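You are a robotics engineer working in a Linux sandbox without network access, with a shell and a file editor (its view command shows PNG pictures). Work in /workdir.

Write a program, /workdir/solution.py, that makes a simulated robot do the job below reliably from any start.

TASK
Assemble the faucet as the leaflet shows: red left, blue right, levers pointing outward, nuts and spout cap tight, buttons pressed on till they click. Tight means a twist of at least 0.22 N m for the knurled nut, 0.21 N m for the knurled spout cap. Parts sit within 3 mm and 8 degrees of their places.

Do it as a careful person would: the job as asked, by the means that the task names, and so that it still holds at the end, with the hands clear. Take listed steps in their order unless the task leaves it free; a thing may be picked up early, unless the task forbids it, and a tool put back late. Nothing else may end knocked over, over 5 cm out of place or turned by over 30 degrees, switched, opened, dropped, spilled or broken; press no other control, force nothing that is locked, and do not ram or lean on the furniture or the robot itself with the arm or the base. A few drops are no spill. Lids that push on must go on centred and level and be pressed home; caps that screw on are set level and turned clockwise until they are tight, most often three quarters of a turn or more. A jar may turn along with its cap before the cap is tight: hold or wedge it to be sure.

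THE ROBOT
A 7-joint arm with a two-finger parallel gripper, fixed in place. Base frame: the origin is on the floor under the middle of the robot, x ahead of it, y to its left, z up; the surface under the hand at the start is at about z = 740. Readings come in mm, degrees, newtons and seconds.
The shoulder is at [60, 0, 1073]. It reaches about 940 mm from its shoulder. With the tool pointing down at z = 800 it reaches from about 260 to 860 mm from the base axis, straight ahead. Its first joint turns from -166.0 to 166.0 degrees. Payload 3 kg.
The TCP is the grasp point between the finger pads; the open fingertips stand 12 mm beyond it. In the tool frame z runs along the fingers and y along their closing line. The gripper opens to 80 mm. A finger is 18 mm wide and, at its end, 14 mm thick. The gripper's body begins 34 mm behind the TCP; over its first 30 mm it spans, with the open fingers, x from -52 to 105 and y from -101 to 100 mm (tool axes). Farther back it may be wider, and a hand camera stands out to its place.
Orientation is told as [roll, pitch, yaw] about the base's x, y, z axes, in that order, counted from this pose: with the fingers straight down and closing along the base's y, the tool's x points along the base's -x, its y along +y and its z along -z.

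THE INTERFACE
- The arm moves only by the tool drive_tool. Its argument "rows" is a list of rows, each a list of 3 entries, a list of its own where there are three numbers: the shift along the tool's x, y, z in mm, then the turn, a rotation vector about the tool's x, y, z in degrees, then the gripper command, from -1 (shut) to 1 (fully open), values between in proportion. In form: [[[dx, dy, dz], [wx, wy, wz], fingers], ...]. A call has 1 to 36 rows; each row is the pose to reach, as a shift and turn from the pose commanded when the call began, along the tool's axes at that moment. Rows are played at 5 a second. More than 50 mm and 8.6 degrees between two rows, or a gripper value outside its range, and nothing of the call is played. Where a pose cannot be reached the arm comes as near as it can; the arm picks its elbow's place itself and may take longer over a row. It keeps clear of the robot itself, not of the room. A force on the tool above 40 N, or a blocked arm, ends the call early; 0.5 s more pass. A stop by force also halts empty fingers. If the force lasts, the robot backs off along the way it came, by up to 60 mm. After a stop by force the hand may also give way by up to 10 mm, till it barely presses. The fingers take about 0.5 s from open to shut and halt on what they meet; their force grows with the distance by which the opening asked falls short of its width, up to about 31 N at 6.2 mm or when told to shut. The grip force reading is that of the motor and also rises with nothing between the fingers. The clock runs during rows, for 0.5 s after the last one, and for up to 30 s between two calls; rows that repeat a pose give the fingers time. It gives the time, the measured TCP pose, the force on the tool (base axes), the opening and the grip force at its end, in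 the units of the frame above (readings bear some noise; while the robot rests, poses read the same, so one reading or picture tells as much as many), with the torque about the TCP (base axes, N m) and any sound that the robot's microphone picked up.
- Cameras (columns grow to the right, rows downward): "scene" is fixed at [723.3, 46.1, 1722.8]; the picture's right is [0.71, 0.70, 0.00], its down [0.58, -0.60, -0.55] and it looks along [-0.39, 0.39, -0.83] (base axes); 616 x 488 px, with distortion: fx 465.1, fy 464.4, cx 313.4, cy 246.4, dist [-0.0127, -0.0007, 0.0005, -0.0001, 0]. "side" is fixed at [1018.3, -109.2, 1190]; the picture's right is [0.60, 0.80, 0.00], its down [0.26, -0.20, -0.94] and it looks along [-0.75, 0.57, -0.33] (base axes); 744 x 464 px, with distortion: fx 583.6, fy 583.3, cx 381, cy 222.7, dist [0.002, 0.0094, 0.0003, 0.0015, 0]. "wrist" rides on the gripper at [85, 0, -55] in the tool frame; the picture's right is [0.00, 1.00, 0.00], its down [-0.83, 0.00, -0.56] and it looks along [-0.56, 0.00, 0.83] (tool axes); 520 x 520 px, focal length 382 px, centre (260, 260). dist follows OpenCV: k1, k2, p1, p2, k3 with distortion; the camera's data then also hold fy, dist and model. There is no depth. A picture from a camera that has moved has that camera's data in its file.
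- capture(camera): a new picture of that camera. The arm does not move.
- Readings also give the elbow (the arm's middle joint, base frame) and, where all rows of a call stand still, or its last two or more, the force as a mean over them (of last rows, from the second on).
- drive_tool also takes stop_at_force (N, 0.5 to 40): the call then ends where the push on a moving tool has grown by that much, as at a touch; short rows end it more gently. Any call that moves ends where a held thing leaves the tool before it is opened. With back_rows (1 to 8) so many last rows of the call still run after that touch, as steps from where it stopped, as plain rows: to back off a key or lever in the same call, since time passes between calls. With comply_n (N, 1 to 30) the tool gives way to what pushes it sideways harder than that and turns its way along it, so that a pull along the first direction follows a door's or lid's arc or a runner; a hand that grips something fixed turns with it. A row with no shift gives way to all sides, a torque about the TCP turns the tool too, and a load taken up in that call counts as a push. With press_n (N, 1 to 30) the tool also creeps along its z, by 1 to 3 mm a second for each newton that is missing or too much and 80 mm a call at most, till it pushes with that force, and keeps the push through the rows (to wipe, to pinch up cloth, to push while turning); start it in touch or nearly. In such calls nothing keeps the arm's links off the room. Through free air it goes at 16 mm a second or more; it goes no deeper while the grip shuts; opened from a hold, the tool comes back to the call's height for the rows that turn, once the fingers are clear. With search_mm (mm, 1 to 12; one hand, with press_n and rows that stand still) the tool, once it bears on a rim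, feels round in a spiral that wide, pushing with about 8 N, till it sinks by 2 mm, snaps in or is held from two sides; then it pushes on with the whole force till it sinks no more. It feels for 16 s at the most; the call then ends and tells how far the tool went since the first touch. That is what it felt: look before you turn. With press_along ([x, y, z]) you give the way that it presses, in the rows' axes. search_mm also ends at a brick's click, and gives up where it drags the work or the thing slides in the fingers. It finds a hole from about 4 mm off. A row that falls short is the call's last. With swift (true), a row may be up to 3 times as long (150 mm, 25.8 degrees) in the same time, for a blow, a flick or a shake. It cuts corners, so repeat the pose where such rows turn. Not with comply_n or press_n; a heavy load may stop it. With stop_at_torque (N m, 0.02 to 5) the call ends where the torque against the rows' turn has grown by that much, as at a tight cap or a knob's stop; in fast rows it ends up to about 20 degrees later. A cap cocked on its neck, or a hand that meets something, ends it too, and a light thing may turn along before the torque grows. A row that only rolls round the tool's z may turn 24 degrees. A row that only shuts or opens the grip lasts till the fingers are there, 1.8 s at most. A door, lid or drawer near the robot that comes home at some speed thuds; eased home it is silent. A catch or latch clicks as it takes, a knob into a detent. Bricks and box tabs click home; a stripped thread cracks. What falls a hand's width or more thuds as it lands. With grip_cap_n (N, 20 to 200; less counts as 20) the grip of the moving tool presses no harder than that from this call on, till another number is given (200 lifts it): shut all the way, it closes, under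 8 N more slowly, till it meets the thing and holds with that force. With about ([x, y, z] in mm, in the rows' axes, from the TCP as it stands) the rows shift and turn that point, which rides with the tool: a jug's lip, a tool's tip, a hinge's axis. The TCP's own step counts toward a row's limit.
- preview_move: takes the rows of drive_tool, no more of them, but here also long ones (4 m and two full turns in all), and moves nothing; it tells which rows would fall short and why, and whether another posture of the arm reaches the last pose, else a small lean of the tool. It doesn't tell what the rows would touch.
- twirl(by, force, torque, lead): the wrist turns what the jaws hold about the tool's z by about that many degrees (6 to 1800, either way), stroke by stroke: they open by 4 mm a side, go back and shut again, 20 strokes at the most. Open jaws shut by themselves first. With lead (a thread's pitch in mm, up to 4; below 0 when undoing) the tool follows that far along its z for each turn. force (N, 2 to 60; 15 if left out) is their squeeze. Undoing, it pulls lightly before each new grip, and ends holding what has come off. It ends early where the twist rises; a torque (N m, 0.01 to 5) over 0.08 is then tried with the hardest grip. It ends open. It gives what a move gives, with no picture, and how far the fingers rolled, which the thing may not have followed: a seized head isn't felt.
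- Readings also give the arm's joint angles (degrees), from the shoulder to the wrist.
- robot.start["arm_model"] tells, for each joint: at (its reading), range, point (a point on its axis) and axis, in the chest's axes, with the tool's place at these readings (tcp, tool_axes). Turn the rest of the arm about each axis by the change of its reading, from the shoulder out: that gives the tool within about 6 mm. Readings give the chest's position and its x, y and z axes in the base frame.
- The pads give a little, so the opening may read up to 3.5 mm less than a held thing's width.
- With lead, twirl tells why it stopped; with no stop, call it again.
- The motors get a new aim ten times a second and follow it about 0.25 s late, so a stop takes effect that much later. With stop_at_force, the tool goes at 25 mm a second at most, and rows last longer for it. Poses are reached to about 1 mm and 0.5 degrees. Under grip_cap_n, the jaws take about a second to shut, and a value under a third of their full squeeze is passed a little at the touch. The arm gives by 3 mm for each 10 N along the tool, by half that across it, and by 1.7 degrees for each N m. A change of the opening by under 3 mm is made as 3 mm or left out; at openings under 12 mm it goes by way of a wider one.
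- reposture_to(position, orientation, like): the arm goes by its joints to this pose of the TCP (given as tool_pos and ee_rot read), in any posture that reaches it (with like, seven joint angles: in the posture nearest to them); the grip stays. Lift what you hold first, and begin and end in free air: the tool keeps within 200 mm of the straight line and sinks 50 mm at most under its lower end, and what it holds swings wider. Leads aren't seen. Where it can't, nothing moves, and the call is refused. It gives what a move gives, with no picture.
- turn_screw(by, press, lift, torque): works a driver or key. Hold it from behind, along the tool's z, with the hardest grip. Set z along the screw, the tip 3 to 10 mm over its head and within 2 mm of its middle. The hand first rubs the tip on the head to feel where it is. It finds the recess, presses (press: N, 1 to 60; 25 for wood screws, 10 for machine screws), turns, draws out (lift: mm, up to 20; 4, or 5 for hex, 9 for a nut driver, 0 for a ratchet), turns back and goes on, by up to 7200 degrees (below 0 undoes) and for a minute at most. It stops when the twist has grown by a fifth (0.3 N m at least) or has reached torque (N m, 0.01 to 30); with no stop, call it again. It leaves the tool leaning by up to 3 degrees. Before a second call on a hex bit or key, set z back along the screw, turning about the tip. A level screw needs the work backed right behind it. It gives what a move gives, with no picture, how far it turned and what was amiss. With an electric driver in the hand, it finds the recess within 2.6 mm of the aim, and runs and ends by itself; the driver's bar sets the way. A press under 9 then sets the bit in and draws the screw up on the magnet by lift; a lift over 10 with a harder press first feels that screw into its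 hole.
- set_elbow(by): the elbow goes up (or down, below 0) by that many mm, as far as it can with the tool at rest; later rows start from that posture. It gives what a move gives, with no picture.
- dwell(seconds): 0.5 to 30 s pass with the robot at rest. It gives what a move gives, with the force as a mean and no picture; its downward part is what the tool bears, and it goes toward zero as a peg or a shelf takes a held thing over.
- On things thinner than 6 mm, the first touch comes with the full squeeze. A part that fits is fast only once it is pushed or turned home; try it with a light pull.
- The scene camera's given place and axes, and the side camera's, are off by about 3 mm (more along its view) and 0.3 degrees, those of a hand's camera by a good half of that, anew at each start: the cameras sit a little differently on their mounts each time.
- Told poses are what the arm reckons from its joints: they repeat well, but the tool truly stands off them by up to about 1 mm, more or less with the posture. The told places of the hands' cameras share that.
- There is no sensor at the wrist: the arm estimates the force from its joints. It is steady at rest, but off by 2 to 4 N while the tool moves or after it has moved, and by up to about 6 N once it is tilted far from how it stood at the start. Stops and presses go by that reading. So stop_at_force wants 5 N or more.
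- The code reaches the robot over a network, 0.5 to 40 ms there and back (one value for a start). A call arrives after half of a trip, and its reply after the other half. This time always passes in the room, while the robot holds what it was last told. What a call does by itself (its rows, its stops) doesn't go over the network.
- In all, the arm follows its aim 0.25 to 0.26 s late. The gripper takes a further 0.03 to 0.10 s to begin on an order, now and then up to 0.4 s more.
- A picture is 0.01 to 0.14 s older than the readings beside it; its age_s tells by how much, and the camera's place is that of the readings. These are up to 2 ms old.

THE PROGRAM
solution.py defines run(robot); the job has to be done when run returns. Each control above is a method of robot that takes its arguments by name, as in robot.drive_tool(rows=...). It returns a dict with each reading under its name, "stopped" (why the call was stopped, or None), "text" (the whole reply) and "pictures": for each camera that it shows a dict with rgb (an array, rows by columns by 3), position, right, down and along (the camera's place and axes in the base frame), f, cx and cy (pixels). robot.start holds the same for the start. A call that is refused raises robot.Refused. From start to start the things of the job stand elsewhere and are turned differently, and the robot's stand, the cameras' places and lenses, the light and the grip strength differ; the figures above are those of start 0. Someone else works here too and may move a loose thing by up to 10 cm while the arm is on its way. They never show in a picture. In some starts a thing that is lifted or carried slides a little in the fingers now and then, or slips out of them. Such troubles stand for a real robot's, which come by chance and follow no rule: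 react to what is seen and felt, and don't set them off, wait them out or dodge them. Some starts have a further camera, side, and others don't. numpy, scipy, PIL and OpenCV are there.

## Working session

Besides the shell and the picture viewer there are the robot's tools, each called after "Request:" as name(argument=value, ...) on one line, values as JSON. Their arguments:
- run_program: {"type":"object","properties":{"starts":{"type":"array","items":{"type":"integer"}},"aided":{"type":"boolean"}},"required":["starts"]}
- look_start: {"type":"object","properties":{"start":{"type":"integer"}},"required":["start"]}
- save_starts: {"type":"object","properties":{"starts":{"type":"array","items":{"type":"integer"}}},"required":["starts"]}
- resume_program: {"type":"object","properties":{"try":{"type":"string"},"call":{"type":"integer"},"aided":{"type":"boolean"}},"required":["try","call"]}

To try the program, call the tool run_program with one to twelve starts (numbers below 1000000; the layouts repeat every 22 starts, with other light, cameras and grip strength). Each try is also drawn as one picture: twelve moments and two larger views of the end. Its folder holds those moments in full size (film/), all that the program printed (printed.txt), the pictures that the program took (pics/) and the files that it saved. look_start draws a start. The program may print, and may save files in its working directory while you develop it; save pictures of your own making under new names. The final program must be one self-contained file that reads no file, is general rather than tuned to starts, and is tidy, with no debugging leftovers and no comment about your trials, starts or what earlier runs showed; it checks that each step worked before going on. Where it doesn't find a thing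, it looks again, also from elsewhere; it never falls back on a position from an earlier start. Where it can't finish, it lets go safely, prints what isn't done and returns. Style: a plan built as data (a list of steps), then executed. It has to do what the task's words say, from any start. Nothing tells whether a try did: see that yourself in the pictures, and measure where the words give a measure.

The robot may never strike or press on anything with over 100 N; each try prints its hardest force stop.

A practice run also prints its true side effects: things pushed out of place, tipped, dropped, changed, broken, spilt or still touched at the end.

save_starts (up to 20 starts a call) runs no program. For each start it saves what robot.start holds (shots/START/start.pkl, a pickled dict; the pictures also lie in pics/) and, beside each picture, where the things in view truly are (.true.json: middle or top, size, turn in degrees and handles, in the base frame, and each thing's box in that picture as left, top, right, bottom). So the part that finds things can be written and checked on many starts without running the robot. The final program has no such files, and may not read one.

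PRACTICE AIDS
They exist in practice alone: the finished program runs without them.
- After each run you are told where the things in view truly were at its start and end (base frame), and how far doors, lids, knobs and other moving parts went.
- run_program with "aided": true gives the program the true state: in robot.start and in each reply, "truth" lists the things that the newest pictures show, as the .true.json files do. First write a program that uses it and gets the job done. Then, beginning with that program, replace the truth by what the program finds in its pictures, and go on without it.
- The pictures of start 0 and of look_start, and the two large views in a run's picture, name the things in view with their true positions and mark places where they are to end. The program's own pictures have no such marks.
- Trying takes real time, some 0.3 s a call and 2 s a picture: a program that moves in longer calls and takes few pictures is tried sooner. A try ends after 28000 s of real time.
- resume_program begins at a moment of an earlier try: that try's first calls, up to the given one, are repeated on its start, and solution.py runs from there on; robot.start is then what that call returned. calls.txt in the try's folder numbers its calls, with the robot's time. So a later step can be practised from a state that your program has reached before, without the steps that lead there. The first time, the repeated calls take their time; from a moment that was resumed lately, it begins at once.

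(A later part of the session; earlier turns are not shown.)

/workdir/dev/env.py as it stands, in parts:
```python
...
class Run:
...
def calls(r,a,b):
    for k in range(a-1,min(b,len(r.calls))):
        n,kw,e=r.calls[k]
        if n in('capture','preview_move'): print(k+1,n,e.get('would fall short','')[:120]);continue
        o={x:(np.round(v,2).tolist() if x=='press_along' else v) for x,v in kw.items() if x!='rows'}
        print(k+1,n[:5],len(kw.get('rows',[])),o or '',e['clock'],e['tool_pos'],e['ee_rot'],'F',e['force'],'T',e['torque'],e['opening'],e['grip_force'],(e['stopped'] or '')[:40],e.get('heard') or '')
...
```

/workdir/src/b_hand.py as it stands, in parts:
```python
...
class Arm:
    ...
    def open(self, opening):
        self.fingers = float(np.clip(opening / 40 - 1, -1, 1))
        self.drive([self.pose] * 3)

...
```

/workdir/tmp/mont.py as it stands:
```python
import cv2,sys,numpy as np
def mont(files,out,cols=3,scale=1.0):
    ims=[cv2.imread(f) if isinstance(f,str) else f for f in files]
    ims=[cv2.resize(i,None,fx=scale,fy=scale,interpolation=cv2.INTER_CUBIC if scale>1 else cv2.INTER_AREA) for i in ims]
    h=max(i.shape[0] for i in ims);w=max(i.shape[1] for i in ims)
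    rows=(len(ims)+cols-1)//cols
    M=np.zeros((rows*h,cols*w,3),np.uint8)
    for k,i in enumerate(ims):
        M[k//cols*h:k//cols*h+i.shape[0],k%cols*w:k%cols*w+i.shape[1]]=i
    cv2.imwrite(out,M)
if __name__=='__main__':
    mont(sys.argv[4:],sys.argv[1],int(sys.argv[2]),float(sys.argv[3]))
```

```bash
cd /workdir; free -g | head -2; ls runs | tail -9; for s in 2 5 20; do grep -v wound runs/014_start$s/printed.txt | cut -c1-200 | head -14; done; cat > tmp/t.py <<'E'
exec(open('/workdir/dev/env.py').read())
r=Run('014_start5')
ks=[k for k,(n,kw,e) in enumerate(r.calls) if 'stop_at_torque' in kw]
first=[k for k in ks if r.calls[k][2]['stopped']][0];print(ks[0],first,r.calls[first][2]['text'])
calls(r,first-7,first+22)
E
OMP_NUM_THREADS=1 python3 tmp/t.py | cut -c1-420
```

```text
               total        used        free      shared  buff/cache   available
Mem:               3           0           3           0           0           3
013_start1
014_start0
014_start12
014_start14
014_start16
014_start17
014_start2
014_start20
014_start5
[192]   in hand red cartridge 0.64 [-2.  -0.1  0.5] [ 0.2  1.5 -0.1]
left nut: the nut did not come tight
   [807] drive: stopped in row 1: the force on the tool passed its limit at  heard=None pos=[412.2, 485.9, 843.4] op=40.3
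left nut: the nut did not come tight
left nut: the nut did not come tight
right nut: the nut did not come tight
right nut: the nut did not come tight
right nut: the nut did not come tight
right nut: the nut did not come tight
[5107] right nut GAVE UP 4 attempts failed
real 7875 cpu 137 calls 5107 pics 48
[125]   saw ring 0.0 [0. 0. 0.]
middle base ring: the ring is gone from under the hand
[130]   saw ring 0.0 [0. 0. 0.]
[138]   hunted ring [ 36. -88.  -1.] tilt 0.0
right nut: the nut did not come tight
right nut: the nut did not come tight
right nut: the nut did not come tight
right nut: the nut did not come tight
[3005] right nut GAVE UP 4 attempts failed
real 4508 cpu 134 calls 3005 pics 53
[125] missing {'rod': 1}
   [173] drive: stopped in row 1: the held thing left the tool; the commande heard=None pos=[173.7, 426.1, 813.0] op=0.0
middle base ring: the arm was stopped on its way: stopped in row 1: the held thing left the tool; the commanded pose is now the measured one
[179]   saw ring 0.0 [0. 0. 0.]
[187]   hunted ring [ -2.  -1. -57.] tilt 0.0
right nut: the nut did not come tight
right nut: the nut did not come tight
right nut: the nut did not come tight
right nut: the nut did not come tight
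[3297] right nut GAVE UP 4 attempts failed
real 4970 cpu 152 calls 3297 pics 63
278 278 clock: 376.8
tool_pos: [341.9, 485.6, 843.0]
ee_rot: [-0.1, 44.9, 100.1]
force: [-1.2, 2.4, 0.9]
torque: [-0.08, -0.18, 0.1]
opening: 39.8
grip_force: 34.5
joint angles: [41.6, 49.1, 33.8, 88.2, -42.0, 96.5, -11.3]
elbow: [242.1, 223.1, 1227.9]
joints allow a turn about the tool's z of: [140.0, -210.0]
chest position: [-0.1, -0.1, 1073.0]
chest axes: [[1.0, 0.0, 0.0], [0.0, 1.0, 0.0], [0.0, 0.0, 1.0]]
stopped in row 16: the torque grew by the amount asked; the commanded pose is now the measured one
271 drive 2  356.5 [341.8, 485.6, 901.2] [0.3, 4.6, 24.7] F [-0.3, -0.9, -0.8] T [0.03, -0.14, -0.39] 49.2 0.0  
272 drive 3  358.1 [341.8, 485.6, 901.2] [0.3, 4.7, 24.7] F [-0.1, -0.8, -0.8] T [0.01, -0.11, -0.38] 54.2 0.0  
273 preview_move 
274 drive 22  364.0 [341.4, 485.4, 914.0] [-0.1, 35.6, 144.2] F [-2.3, 2.1, 1.5] T [0.07, -0.18, -0.24] 54.2 0.1  
275 drive 8  366.3 [342.5, 486.7, 888.2] [0.4, 45.0, -179.8] F [-2.4, 0.3, 2.6] T [-0.14, -0.03, -0.24] 54.2 0.0  
276 drive 12 {'stop_at_force': 8} 369.6 [342.1, 485.8, 842.2] [-0.2, 45.1, 179.7] F [-1.5, 1.7, 1.9] T [-0.13, -0.13, -0.54] 54.2 0.1  
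277 drive 2  370.8 [342.1, 485.7, 843.3] [-0.2, 45.1, 179.7] F [-1.9, 1.4, 1.2] T [-0.25, -0.32, -0.54] 54.2 0.0  
278 drive 3  372.4 [342.1, 485.8, 843.3] [-0.3, 45.1, 179.7] F [-1.9, 1.3, 1.4] T [-0.23, -0.29, -0.51] 40.0 35.5  
279 drive 16 {'stop_at_torque': 0.3} 376.8 [341.9, 485.6, 843.0] [-0.1, 44.9, 100.1] F [-1.2, 2.4, 0.9] T [-0.08, -0.18, 0.1] 39.8 34.5 stopped in row 16: the torque grew by th 
280 drive 3  378.5 [341.9, 485.6, 843.0] [0.0, 44.9, 100.2] F [-2.4, 2.2, 0.6] T [-0.09, -0.16, 0.1] 53.8 0.2  
281 drive 16  382.7 [342.0, 485.2, 843.2] [0.1, 45.2, 180.0] F [-1.6, 1.9, 2.2] T [-0.24, 0.15, -0.56] 53.8 0.1  
282 drive 3  384.4 [341.8, 485.8, 843.2] [0.1, 45.1, -179.9] F [-2.3, 1.8, 2.3] T [-0.24, 0.01, -0.56] 40.5 34.3  
283 drive 16 {'stop_at_torque': 0.3} 388.5 [341.9, 485.9, 842.9] [0.1, 45.0, 100.1] F [-1.4, 2.3, 0.0] T [-0.19, -0.04, -0.33] 40.5 35.2  
284 drive 3  390.1 [341.9, 485.9, 842.9] [0.1, 45.0, 100.1] F [-1.2, 3.1, -0.1] T [-0.23, -0.06, -0.32] 54.5 0.1  
285 drive 16  394.3 [342.4, 484.8, 843.7] [0.1, 45.1, -179.8] F [-1.1, 1.3, 2.1] T [-0.33, 0.07, -0.54] 54.5 0.1  
286 drive 2  395.5 [342.1, 485.7, 842.8] [0.1, 45.1, -180.0] F [-1.0, 0.5, 1.6] T [-0.23, 0.23, -0.37] 54.5 0.2  
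287 drive 3  397.1 [342.1, 485.5, 842.8] [0.0, 45.1, 180.0] F [-1.7, 0.5, 2.1] T [-0.29, 0.27, -0.31] 40.0 34.9  
288 drive 16 {'stop_at_torque': 0.3} 401.1 [342.0, 485.3, 842.4] [0.1, 45.0, 100.0] F [0.4, 0.8, -0.8] T [-0.14, -0.3, -0.27] 40.0 35.4  
289 drive 3  402.8 [341.4, 486.4, 843.4] [0.1, 45.0, 99.9] F [-1.9, 2.5, -1.0] T [-0.26, -0.18, -0.3] 54.0 0.0  
290 drive 16  406.8 [341.4, 485.4, 842.8] [0.1, 44.8, -179.7] F [-1.1, 1.6, 1.2] T [-0.1, -0.07, -0.49] 54.0 0.0  
291 drive 3  408.6 [341.6, 485.7, 842.9] [0.1, 44.8, -179.8] F [-0.9, 2.3, 1.5] T [-0.17, -0.11, -0.46] 40.0 35.5  
292 drive 16 {'stop_at_torque': 0.3} 412.7 [341.8, 485.9, 842.5] [0.2, 44.9, 100.1] F [-4.1, 2.6, -1.2] T [-0.17, -0.35, -0.37] 40.0 35.1  
293 drive 3  414.3 [342.5, 485.6, 842.6] [0.2, 44.9, 100.1] F [-2.4, 2.9, -0.8] T [-0.16, -0.32, -0.13] 54.0 0.1  
294 drive 16  418.3 [342.1, 485.4, 843.6] [-0.2, 45.3, 180.0] F [-1.9, 1.2, 2.2] T [-0.25, 0.05, -0.48] 54.0 0.0  
295 drive 3  419.9 [341.8, 485.7, 843.5] [-0.1, 45.3, 179.9] F [-1.5, 1.2, 1.5] T [-0.23, 0.03, -0.43] 40.5 34.7  
296 drive 16 {'stop_at_torque': 0.3} 424.0 [341.8, 485.7, 843.2] [-0.1, 45.0, 99.8] F [-2.4, 1.3, 0.9] T [-0.14, -0.08, -0.32] 40.5 35.1  
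297 drive 3  425.5 [342.1, 485.6, 843.2] [-0.1, 45.0, 99.9] F [-1.6, 1.7, 0.5] T [-0.17, -0.07, -0.28] 54.5 0.1  
298 drive 16  429.6 [341.8, 485.5, 843.6] [0.3, 44.7, -179.8] F [-1.4, 1.0, 1.0] T [-0.3, 0.01, -0.45] 54.5 0.2  
299 drive 3  431.2 [341.8, 485.7, 843.5] [0.3, 44.7, -179.9] F [-1.3, 1.1, 1.2] T [-0.32, 0.03, -0.41] 40.0 34.6  
300 drive 16 {'stop_at_torque': 0.3} 435.2 [341.8, 485.7, 843.2] [0.1, 44.9, 100.3] F [-2.7, 4.0, -0.1] T [-0.35, -0.19, -0.31] 39.8 35.5  
```

```bash
cd /workdir; ls; ls src dev runs; wc -l src/*.py; free -m; df -h /workdir | tail -1; du -sh runs
```

```text
dev
pics
runs
shots
solution.py
src
start0
tmp
dev:
build.py
efit.py
env.py
lib0.py
meas.py
t_detect.py
t_feas.py
t_feas2.py
tail.py
truth.py
x_job.py
x_survey.py

runs:
003_start12
004_start0
005_start0
006_start0
007_start0
008_start0
009_start0
010_start0
011_start1
011_start5
012_start46
012_start47
012_start50
012_start54
012_start56
012_start57
012_start60
012_start61
013_start0
013_start1
014_start0
014_start12
014_start14
014_start16
014_start17
014_start2
014_start20
014_start5

src:
a_base.py
b_hand.py
c_view.py
d_shapes.py
e_match.py
e_parts.py
f_room.py
g_move.py
h_survey.py
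i_grasp.py
j_handle.py
k_job.py
  116 src/a_base.py
  185 src/b_hand.py
  107 src/c_view.py
  185 src/d_shapes.py
  121 src/e_match.py
  109 src/e_parts.py
   71 src/f_room.py
  123 src/g_move.py
  107 src/h_survey.py
   65 src/i_grasp.py
  167 src/j_handle.py
  200 src/k_job.py
 1556 total
               total        used        free      shared  buff/cache   available
Mem:            3984         355        3483          13         369        3629
Swap:              0           0           0
/dev/vda        252G  2.3G   79G   3% /
691M	runs
```

```bash
cd /workdir; cat src/a_base.py src/b_hand.py
```

```text
"""Assembles the vanity faucet in the order of its leaflet.

Lengths are in mm, angles in degrees. A pose is a 4 x 4 matrix in the base frame. The deck's frame
has its origin at the foot of the middle shank, x towards the blue valve, y towards the leaflet. A
part's frame has its origin in the middle of its underside, z along its bore, and x along its lever,
keys or tube.
"""
from collections import namedtuple
from functools import cached_property, lru_cache

import cv2
import numpy as np
from scipy.ndimage import maximum_filter1d
from scipy.spatial import ConvexHull
from scipy.spatial.transform import Rotation

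UP = np.array([0.0, 0.0, 1.0])
TABLE_Z = 740.0
DECK_HEIGHT = 72.0
VALVE_X = 102.0


class Trouble(Exception):
    """One attempt at a step went wrong."""


# ------------------------------------------------------------------------------------ geometry

def unit(v):
    v = np.asarray(v, float)
    return v / (np.linalg.norm(v, axis=-1, keepdims=True) + 1e-12)


def ramp(value, low, high):
    return np.clip((value - low) / (high - low), 0, 1)


def wrap(angle, middle=0.0):
    return (angle - middle + 180.0) % 360.0 - 180.0 + middle


def bearing(v):
    return np.degrees(np.arctan2(v[1], v[0]))


def towards(angle):
    return np.array([np.cos(np.radians(angle)), np.sin(np.radians(angle)), 0.0])


def frame(origin=(0, 0, 0), yaw=0.0, pitch=0.0, roll=0.0):
    pose = np.eye(4)
    pose[:3, :3] = Rotation.from_euler("ZYX", [yaw, pitch, roll], degrees=True).as_matrix()
    pose[:3, 3] = origin
    return pose


FINGERS_DOWN = np.diag([-1.0, 1.0, -1.0, 1.0])


def tool_frame(origin, yaw, pitch=0.0, roll=0.0):
    """With a pitch above zero the hand leans towards its yaw and the camera rises over the TCP."""
    return frame(origin, yaw, pitch, roll) @ FINGERS_DOWN


def tool_angles(pose):
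    return Rotation.from_matrix((pose @ FINGERS_DOWN)[:3, :3]).as_euler("ZYX", degrees=True)


def inverse(pose):
    result = np.eye(4)
    result[:3, :3] = pose[:3, :3].T
    result[:3, 3] = -pose[:3, :3].T @ pose[:3, 3]
    return result


def carry(pose, points):
    return np.asarray(points, float) @ pose[:3, :3].T + pose[:3, 3]


def shifted(pose, shift):
    result = pose.copy()
    result[:3, 3] += shift
    return result


def turned(pose, rotvec, about):
    motion = np.eye(4)
    motion[:3, :3] = Rotation.from_rotvec(rotvec, degrees=True).as_matrix()
    motion[:3, 3] = about - motion[:3, :3] @ about
    return motion @ pose


def nudged(pose, twist):
    motion = np.eye(4)
    motion[:3, :3] = Rotation.from_rotvec(twist[3:], degrees=True).as_matrix()
    motion[:3, 3] = twist[:3]
    return pose @ motion


def difference(start, end):
    """Shift and rotation vector from one pose to another, in the axes of the first."""
    step = inverse(start) @ end
    return step[:3, 3], Rotation.from_matrix(step[:3, :3]).as_rotvec(degrees=True)


def tilt_of(pose):
    return np.degrees(np.arccos(np.clip(pose[2, 2], -1, 1)))


def lattice(*axes):
    return np.stack(np.meshgrid(*axes, indexing="ij"), -1).reshape(-1, len(axes)).astype(float)


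def span(half, step):
    count = int(half // step)
    return np.arange(-count, count + 1) * float(step)
# ------------------------------------------------------------------------------- hand and arm

CAMERA_MOUNT = np.array([[0.0, -0.82708, -0.56208, 85.0],
                         [1.0, 0.0, 0.0, 0.0],
                         [0.0, -0.56208, 0.82708, -55.0],
                         [0.0, 0.0, 0.0, 1.0]])
CAMERA_SLANT = 34.2
FINGER_TIP = 12.0
PALM = 34.5
BODY_BOXES = [((-21, 21), (-96, 96), (-42, -PALM)), ((-27, 27), (-102, 102), (-62, -42)),
              ((-33, 33), (-104, 104), (-104, -62)), ((-53, -30), (-19, 19), (-86, -43)),
              ((72, 115), (-17, 17), (-90, -48)), ((30, 80), (-8, 8), (-104, -68)),
              ((-52, 52), (-52, 52), (-240, -104))]


def finger_boxes(opening):
    """Each box is its ranges along the tool's x, y and z."""
    half = opening / 2
    boxes = [((-9, 9), (half, half + 14.5), (-7, FINGER_TIP)),
             ((-10, 10), (half + 7, half + 21), (-17, -7)),
             ((-11, 11), (half + 10, half + 27), (-PALM, -17))]
    return boxes + [(x, (-y[1], -y[0]), z) for x, y, z in boxes]


def box_skin(boxes, step):
    skins = []
    for box in boxes:
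        points = lattice(*[np.linspace(a, b, int(np.ceil((b - a) / step)) + 1) for a, b in box])
        low, high = np.array(box, float).T
        skins.append(points[((points == low) | (points == high)).any(1)])
    return np.vstack(skins)


BODY_SKIN = np.vstack([box_skin(BODY_BOXES[:1], 7), box_skin(BODY_BOXES[1:-1], 11),
                       box_skin(BODY_BOXES[-1:], 26)])
LINK_SKIN = 55 * np.vstack([-UP, *[np.cos(dip) * towards(angle) - np.sin(dip) * UP
                                   for dip in (0, np.pi / 4) for angle in range(0, 360, 45)]])
UPPER_ARM, FOREARM, FOREARM_KINK, WRIST_OFFSET, HAND_LENGTH = 326.6, 392.8, 12.1, 88.0, 207.0

MAST = np.array([-160.0, 170.0])
FELL_SHORT = "it fell short of its aim"

Posture = namedtuple("Posture", "wrist forearm hinge stretch roll bend twist")


@lru_cache(maxsize=None)
def finger_skin(opening, step=5.0):
    return box_skin(finger_boxes(opening), step)


def riding(poses, points):
    return points @ poses[:, :3, :3].transpose(0, 2, 1) + poses[:, None, :3, 3]


def posture_for(shoulder, poses):
    """How the arm stands, with its elbow up, at each of the poses."""
    def dot(a, b):
        return (a * b).sum(-1)

    def square_to(v, axis):
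        return unit(v - dot(v, axis)[:, None] * axis)

    along = poses[:, :3, 2]
    flange = poses[:, :3, 3] - HAND_LENGTH * along
    offset = square_to(unit((flange - shoulder) * [1, 1, 0]) + 0.3 * UP, along)
    for _ in range(6):
        wrist = flange - WRIST_OFFSET * offset
        stretch, line = np.linalg.norm(wrist - shoulder, axis=1), unit(wrist - shoulder)
        cosine = (stretch ** 2 + FOREARM ** 2 - UPPER_ARM ** 2) / (2 * stretch * FOREARM)
        dip = np.arccos(np.clip(cosine, -1, 1))[:, None] + np.radians(FOREARM_KINK)
        forearm = np.cos(dip) * line - np.sin(dip) * square_to(UP, line)
        offset = square_to(forearm, along)
    hinge = unit(np.cross(forearm, along))
    roll = np.arccos(np.clip(dot(hinge, unit(np.cross(UP, line))), -1, 1))
    bend = np.arccos(np.clip(dot(forearm, along), -1, 1))
    twist = np.arctan2(dot(offset, poses[:, :3, 1]), -dot(offset, poses[:, :3, 0]))
    return Posture(wrist, forearm, hinge, stretch, np.degrees(roll), np.degrees(bend),
                   wrap(np.degrees(twist), -45))


def line_between(start, end, step, turn=7.5):
    shift, rotvec = difference(start, end)
    count = max(1, int(np.ceil(np.linalg.norm(shift) / step)), int(np.ceil(np.linalg.norm(rotvec) / turn)))
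    return [nudged(start, np.append(shift, rotvec) * k / count) for k in range(1, count + 1)]


class Arm:
    """The robot's controls, in poses of the base frame."""

    def __init__(self, robot):
        self.robot, self.reading = robot, robot.start
        self.shoulder = np.add(robot.start["chest position"], robot.start["arm_model"]["point"][1])
        self.mount, self.heard = CAMERA_MOUNT, ""
        self.fingers = min(self.opening / 40 - 1, 1.0)

    @property
    def pose(self):
        roll, pitch, yaw = self.reading["ee_rot"]
        return tool_frame(self.reading["tool_pos"], yaw, pitch, roll)

    @property
    def opening(self):
        return self.reading["opening"]

    def strain(self, poses):
        """0 where the arm is at ease, 1 or more at the end of its reach or of a joint's range."""
        arm = posture_for(self.shoulder, poses)
        return (np.maximum((arm.stretch - 620) / 94, 0) ** 4 + np.maximum((330 - arm.stretch) / 90, 0) ** 2
                + np.maximum((40 - arm.bend) / 28, 0) ** 2 + np.maximum((arm.roll - 50) / 60, 0) ** 2
                + np.maximum((abs(arm.twist + 45) - 115) / 42, 0) ** 2
                + np.maximum((290 - np.linalg.norm(arm.wrist[:, :2] - MAST, axis=1)) / 110, 0) ** 2)

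    def link_points(self, poses):
        """Points on the undersides of balls that cover the wrist and the forearm."""
        arm = posture_for(self.shoulder, poses)
        return np.concatenate([(arm.wrist + side * arm.hinge - back * arm.forearm)[:, None] + LINK_SKIN
                               for back, sides in ((0, 80), (60, 70), (120, 45), (180, 20), (240, 10))
                               for side in (-sides, 0, sides)], 1)

    def rows(self, path):
        here = self.pose
        return [[*(part.tolist() for part in difference(here, pose)), self.fingers] for pose in path]

    def drive(self, path, **options):
        self.reading = self.robot.drive_tool(rows=self.rows(path), **options)
        self.heard += str(self.reading.get("heard") or "")
        return self.reading["stopped"]

    def can_follow(self, path):
        picked = np.unique(np.linspace(0, len(path) - 1, 36).round().astype(int))
        try:
            return "would fall short" not in self.robot.preview_move(rows=self.rows([path[k] for k in picked]))
        except self.robot.Refused:
            return False

    def follow(self, waypoints, step=45.0, turn=7.5, **options):
        """Goes through the waypoints. Tells why it was stopped, or None."""
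        path = [self.pose]
        for waypoint in waypoints:
            path += line_between(path[-1], waypoint, step, turn)
        for first in range(1, len(path), 22):
            shift, rotvec = difference(self.pose, path[first - 1])
            if np.linalg.norm(shift) > 4.5 or np.linalg.norm(rotvec) > 1.0 + 7.5 - turn:
                return FELL_SHORT
            if self.drive(path[first:first + 22], **options):
                return self.reading["stopped"]
        shift, rotvec = difference(self.pose, path[-1])
        return FELL_SHORT if np.linalg.norm(shift) > 5 or np.linalg.norm(rotvec) > 2.5 else None

    def settle(self, pose, within=0.5):
        for _ in range(4):
            shift, rotvec = difference(self.pose, pose)
            if np.linalg.norm(shift) < within and np.linalg.norm(rotvec) < 0.6:
                return
            self.follow([pose, pose])

    def reposture(self, pose, like):
        yaw, pitch, roll = tool_angles(pose)
        try:
            self.reading = self.robot.reposture_to(position=pose[:3, 3].tolist(), orientation=[roll, pitch, yaw],
                                                   like=like)
        except self.robot.Refused:
            return FELL_SHORT
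        return self.reading["stopped"]

    def open(self, opening):
        self.fingers = float(np.clip(opening / 40 - 1, -1, 1))
        self.drive([self.pose] * 3)

    def photograph(self):
        self.reading = self.robot.dwell(seconds=0.5)
        picture = self.robot.capture(camera="wrist")["pictures"]["wrist"]
        return View(picture, self.pose, self.mount, self.opening)

    def fixed_view(self):
        return View(self.robot.capture(camera="scene")["pictures"]["scene"])

    def push(self, force, path=None, **options):
        """Presses straight down."""
        return self.drive(path or [self.pose] * 8, press_n=force, press_along=(-self.pose[2, :3]).tolist(), **options)

    def twirl(self, **options):
        self.reading = self.robot.twirl(**options)
        self.fingers = min(self.opening / 40 - 1, 1.0)
        return self.reading["stopped"]
```

```bash
cd /workdir; cat src/k_job.py; cat dev/tail.py dev/x_job.py dev/build.py
```

```text
# ------------------------------------------------------------------------------------- the job

# A part's place in the deck's frame: x, y and yaw; the heights of its underside where it comes onto
# what carries it, where it rests, and where it ends once it is fastened; and how it is fastened.
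Step = namedtuple("Step", "name kind x y yaw entry rest home fasten")
LEFT, RIGHT = -VALVE_X, VALVE_X
PLAN = [
    Step("left base ring", "ring", LEFT, 0, 0, 26, 0, 0, None),
    Step("middle base ring", "ring", 0, 0, 0, 68, 0, 0, None),
    Step("right base ring", "ring", RIGHT, 0, 0, 26, 0, 0, None),
    Step("red cartridge", "red cartridge", LEFT, 0, 90, 26, 2, 2, None),
    Step("blue cartridge", "blue cartridge", RIGHT, 0, 90, 26, 2, 2, None),
    Step("left nut", "nut", LEFT, 0, 0, 82, 20, 16, "wind"),
    Step("right nut", "nut", RIGHT, 0, 0, 82, 20, 16, "wind"),
    Step("left bell cover", "bell", LEFT, 0, 0, 82, 9, 9, None),
    Step("right bell cover", "bell", RIGHT, 0, 0, 82, 9, 9, None),
    Step("left lever", "lever", LEFT, 0, 180, 82, 56, 56, None),
    Step("right lever", "lever", RIGHT, 0, 0, 82, 56, 56, None),
    Step("red button", "red button", LEFT, 0, 0, 82, 76, 74.5, "press"),
    Step("blue button", "blue button", RIGHT, 0, 0, 82, 76, 74.5, "press"),
    Step("spout", "spout", 0, 0, -90, 68, 9, 9, None),
    Step("spout cap", "cap", 0, 0, 0, 68, 61, 55, "twirl"),
    Step("lift rod", "rod", 0, 35, 0, 50, -20, -20, None),
]
ATTEMPTS = 4


def drop_for(step):
    """How far the part may slide down by itself: what carries it has to guide it all the way."""
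    return float(np.clip(step.entry - step.rest - 20, 0.5, 25))


class Fitter(Handler):
    """Carries out the steps of the plan."""

    def seat(self, step, height):
        return self.deck.pose @ frame((step.x, step.y, height), step.yaw)

    def carry_out(self, step):
        seat = self.seat(step, step.home)
        part = self.choose(step.kind, seat[:3, 3])
        for _ in range(ATTEMPTS):
            try:
                if not part.seated:
                    self.take(part, step)
                    self.insert(part, step)
                if step.fasten:
                    getattr(self, step.fasten)(part, step)
                self.confirm(part, step)
                return
            except Trouble as trouble:
                print(f"{step.name}: {trouble}")
                self.recover()
        raise Trouble(f"{ATTEMPTS} attempts failed")

    def choose(self, kind, near):
        for again in (False, True):
            if again:
                self.survey()
            parts = [part for part in self.loose if part.kind == kind and not part.seated]
            if parts:
                return min(parts, key=lambda part: np.linalg.norm(part.middle - near))
        raise Trouble(f"no {kind} was found")

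    def recover(self):
        """Leaves the hand empty and in the clear."""
        arm, part = self.arm, self.held
        if part:
            try:
                self.feel_load()
                self.rise_to(arm.pose[2, 3] + 25)
                stance = stances_of(part.kind)[0]
                self.put_down(self.resting_poses(part, stance), stance)
                return
            except Trouble:
                part.put(self.held_pose())
                self.held = None
                arm.open(self.grip.opening)
        self.rise_to(arm.pose[2, 3] + 40)

    def take(self, part, step):
        """Picks the part up for its seat. Where no grip serves for both, it is first put elsewhere."""
        seats = [self.seat(step, step.rest)]
        for _ in range(3):
            views = self.inspect(part)
            grips = self.grips_for(part, seats, drop_for(step))
            if self.pick(part, views, [grip for grip in grips if grip.cost < 4.5]):
                return
            goals = [pose for pose in self.resting_poses(part, part.stance)[:16]
                     if any(grip.cost < 3.5 for grip in self.grips_for(Thing(part.kind, pose), seats, drop_for(step)))]
            moves = self.grips_for(part, goals, 2.0) if goals else []
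            if grips and (not moves or moves[0].cost > grips[0].cost - 1) and self.pick(part, views, grips):
                return
            if not self.pick(part, views, moves):
                break
            self.put_down(goals, part.stance)
        raise Trouble(f"there is no way to take the {part.kind}")

    def insert(self, part, step):
        self.arm.heard = ""
        release = self.bring([self.seat(step, step.rest)], self.seat(step, step.entry)[2, 3], drop_for(step))
        short = self.lower(release)
        if short > 2.5:
            self.arm.push(8, search_mm=4)
            short = self.lower(release) if self.arm.pose[2, 3] > release[2, 3] + 2.5 else 0
        if short > 2.5:
            raise Trouble(f"the {part.kind} sticks {short:.0f} mm above its seat")
        self.let_go()
        part.put(self.seat(step, step.rest))
        part.seated = True

    def confirm(self, part, step):
        """Looks whether the part is where it belongs."""
        home = self.seat(step, step.home)
        views = self.look(carry(home, [0, 0, part.shape.corners[:, 2].max() - 5]), 140, slants=(34, 45), liked=38, but=part)
        mark, pose = self.find_on_seat(part, step, views)
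        shift, _ = difference(home, pose)
        part.put(home)
        if mark < FAINT or np.linalg.norm(shift) > 2.5:
            note(step.name, "DOUBT", round(mark, 2), shift)

    def find_on_seat(self, part, step, views):
        others = self.things(part)
        poses = [self.seat(step, height) for height in np.arange(step.home - 2, step.entry + 3, 1.5)]
        _, pose = sweep(part.shape, poses, views, level_shifts(1, 1), others, rough=False)
        pose = fit(part.shape, pose, views, (0.5, 0.5, 1.5, 1.5, 1.5, 2 * (len(symmetries(part.kind)) < 3)), others)
        return marks_of(part.shape, pose, views, others=others)[0], pose

    def stand_over(self, point, opening, part):
        """Brings the hand, fingers down, to 25 mm over the point. Gives its pose at the point."""
        poses = np.array([tool_frame(point, yaw) for yaw in range(0, 360, 15)])
        costs = self.effort(poses, opening, part)[0] + abs(posture_for(self.arm.shoulder, poses).twist + 45) / 100
        poses = [poses[k] for k in np.argsort(costs)[:4] if np.isfinite(costs[k])]
        self.arm.open(opening)
        index = self.go_to_one_of([shifted(pose, 25 * UP) for pose in poses], lambda index: [poses[index]])
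        if index is None:
            raise Trouble(f"the arm cannot reach the {part.kind}")
        return poses[index]

    def press(self, part, step):
        """Presses a button on with the shut fingertips until it clicks."""
        arm = self.arm
        if "snap" not in arm.heard:
            pose = self.stand_over(self.seat(step, step.rest + 12 + FINGER_TIP)[:3, 3], 0, part)
            arm.settle(shifted(pose, 5 * UP))
            arm.follow([shifted(pose, -1.0 * UP)], step=2, stop_at_force=6)
            for force in (12, 20, 28):
                if "snap" not in arm.heard:
                    arm.push(force)
            self.go([shifted(arm.pose, 20 * UP)])
        if "snap" not in arm.heard:
            raise Trouble(f"the {part.kind} did not click")

    def twirl(self, part, step):
        """Screws the cap down from above."""
        arm = self.arm
        pose = self.stand_over(self.seat(step, step.rest + 14.5)[:3, 3], 42, part)
        arm.follow([pose], step=4, stop_at_force=8)
        arm.settle(pose)
        for _ in range(4):
            stop = arm.twirl(by=1500, force=15, torque=0.35, lead=1.5)
            if "torque" in (stop or ""):
                break
        self.go([shifted(arm.pose, 30 * UP)])
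        if "torque" not in (stop or ""):
            raise Trouble("the cap did not come tight")

    def stroke_for(self, part, centre):
        """The longest easy clockwise arc of the leaning hand round the nut."""
        poses = np.array([tool_frame(centre, yaw, 45) for yaw in range(720, 0, -10)])
        costs = self.effort(poses, 54, part)[0]
        jumps = np.abs(np.diff(posture_for(self.arm.shoulder, poses).twist)) > 90
        arcs = [(costs[k:k + length].mean() + 12 / length, k, length) for length in (13, 11, 9, 7, 5, 3)
                for k in range(36) if not jumps[k:k + length - 1].any()]
        return [poses[k:k + length] for cost, k, length in sorted(arcs)[:6] if np.isfinite(cost)]

    def wind(self, part, step):
        """Screws a nut down stroke by stroke, with the hand leaning past the stem."""
        arm = self.arm
        arcs = self.stroke_for(part, self.seat(step, 31)[:3, 3])
        arm.open(54)
        index = self.go_to_one_of([shifted(arc[0], 45 * UP) for arc in arcs], lambda index: arcs[index])
        if index is None:
            raise Trouble("there is no room to turn the nut")
        arc, tight, wound = arcs[index], 0, 0
        arm.follow([arc[0]], step=4, stop_at_force=8)
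        while tight < 2 and wound < 2000:
            arm.settle(arc[0], 0.8)
            arm.open(0)
            stop = arm.follow(arc[1:4] if tight else arc[1:], turn=1.7 if tight else 5.1, stop_at_torque=0.3)
            loaded, turn = arm.reading["torque"][2], wrap(tool_angles(arc[0])[0] - tool_angles(arm.pose)[0])
            arm.open(54)
            twist, wound = loaded - arm.reading["torque"][2], wound + max(turn, 10)
            if stop or twist > 0.2:
                note("   wound", round(wound), len(arc), round(turn), loaded, round(twist, 2))
            tight = tight + 1 if twist > 0.27 else 0
            arm.follow(arc[:max(round(turn / 10), 1)][::-1])
        self.go([shifted(arm.pose, 45 * UP)])
        if tight < 2:
            raise Trouble("the nut did not come tight")
# ======================= development harness =======================
import pickle as _pickle, time as _time, traceback as _tb
np.set_printoptions(suppress=True, precision=2, linewidth=200)
LOG = {"calls": [], "views": [], "notes": []}
def _slim(r): return {k: v for k, v in r.items() if k not in ("pictures",)}
class _Proxy:
    def __init__(s, r): s._r = r; s.start = r.start; s.Refused = r.Refused; LOG["start"] = _slim(r.start)
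    def __getattr__(s, n):
        f = getattr(s._r, n)
        def g(**kw):
            t = _time.time()
            r = f(**kw); e = _slim(r); e["real"] = _time.time() - t
            for cam, p in (r.get("pictures") or {}).items():
                e["pic"] = dict(p, rgb=cv2.imencode(".png", np.asarray(p["rgb"]))[1], cam=cam)
            LOG["calls"].append((n, kw, e))
            why = str(r.get("stopped") or "")
            dull = ("stop_at_torque" in kw and "torque" in why) or "changed by as much" in why or "rose to the torque" in why or not why
            if not dull or r.get("heard") not in (None, ["snap"], "snap"):
                print(f"   [{len(LOG['calls'])}] {n[:5]}: {why[:60]} heard={r.get('heard')} pos={r.get('tool_pos')} op={r.get('opening')}")
            return r
        return g
_photo = Arm.photograph
def _photograph(self):
    v = _photo(self); v.index = len(LOG["calls"]) - 1
    LOG["views"].append((v.index, v.tool, v.opening)); return v
Arm.photograph = _photograph
def note(*a):
    print(f"[{len(LOG['calls'])}]", *a)
def _state(job):
    return dict(mount=job.arm.mount, area=job.work_area, things=[(t.kind, t.pose, t.seated, next((i for i, s in enumerate(STANCES) if s is t.stance), None)) for t in (job.deck, job.leaflet, *job.loose) if t])
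def _wrap(body):
    def run(robot):
        t = _time.time()
        try: body(_Proxy(robot))
        except Exception: print(_tb.format_exc())
        finally:
            _pickle.dump(LOG, open("log.pkl", "wb"))
            print("real", round(_time.time() - t), "cpu", round(_time.process_time()), "calls", len(LOG["calls"]), "pics", len(LOG["views"]))
    return run
LOG["marks"] = []; LOG["states"] = {}
def _spy(cls, name, tell):
    f = getattr(cls, name)
    def g(self, *a, **k):
        before = tell(self, None, None, *a)
        r = f(self, *a, **k); tell(self, before, r, *a); return r
    setattr(cls, name, g)
def _grasp(self, before, r):
    if before is None: return self.grip.grasp
    now = self.grip.grasp
    d = difference(inverse(before), inverse(now)); rot = inverse(before)[:3, :3]
    LOG["marks"].append(("grasp", len(LOG["calls"]), self.held.kind, before, now, r))
    tcp = carry(inverse(now) @ before, [0, 0, 0])
    if r < 0.45 or np.linalg.norm(tcp) > 2 or np.linalg.norm(d[1]) > 3: note("  in hand", self.held.kind, round(r, 2), tcp.round(1), (rot @ d[1]).round(1))
_spy(Handler, "check_grasp", _grasp)
def _rec(self, before, r, part, views):
    if before is None: return part.pose
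    m = marks_of(part.shape, part.pose, views, others=self.things(part))[0]; d = part.pose[:3, 3] - before[:3, 3]
    LOG["marks"].append(("recognise", len(LOG["calls"]), part.kind, before, part.pose, m))
    if m < 0.4 or np.linalg.norm(d) > 3: note("  saw", part.kind, round(m, 2), d.round(1))
_spy(Surveyor, "recognise", _rec)
def _seat(self, before, r, part, step, views):
    if before is None: return 1
    LOG["marks"].append(("seat", len(LOG["calls"]), part.kind, self.seat(step, step.home), r[1], r[0], _state(self), len(views)))
_spy(Fitter, "find_on_seat", _seat)
def _pick(self, before, r, part, views, grips):
    if before is None:
        LOG["marks"].append(("pick", len(LOG["calls"]), part.kind, [tuple(g) for g in grips], _state(self))); return 1
_spy(Handler, "pick", _pick)
def _hunt(self, before, r, part):
    if before is None: return part.pose
    note("  hunted", part.kind, (part.pose[:3, 3] - before[:3, 3]).round(), "tilt", tilt_of(part.pose).round())
_spy(Surveyor, "hunt", _hunt)
def _load(j, state):
    j.arm.mount, j.work_area = state["mount"], state["area"]; j.loose = []
    for kind, pose, seated, i in state["things"]:
        t = Thing(kind, pose, None if i is None else STANCES[i]); t.seated = seated
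        if kind in ("deck", "leaflet"): setattr(j, kind, t)
        else: j.loose.append(t)
def body(robot):
    j = Fitter(robot)
    j.take_stock(); LOG["state"] = _state(j); LOG["survey"] = len(LOG["views"])
    if j.missing(): note("missing", j.missing())
    for step in PLAN:
        LOG["states"][len(LOG["calls"])] = (step.name, _state(j))
        try: j.carry_out(step)
        except Trouble as e:
            note(step.name, "GAVE UP", e); return
    note("ALL DONE")
run = _wrap(body)
import glob,sys
parts=[open(f).read().strip('\n') for f in sorted(glob.glob('/workdir/src/*.py'))]
for f in sys.argv[1:]: parts.append(open(f'/workdir/dev/{f}.py').read().strip('\n'))
open('/workdir/solution.py','w').write('\n\n\n'.join(parts)+'\n')
```

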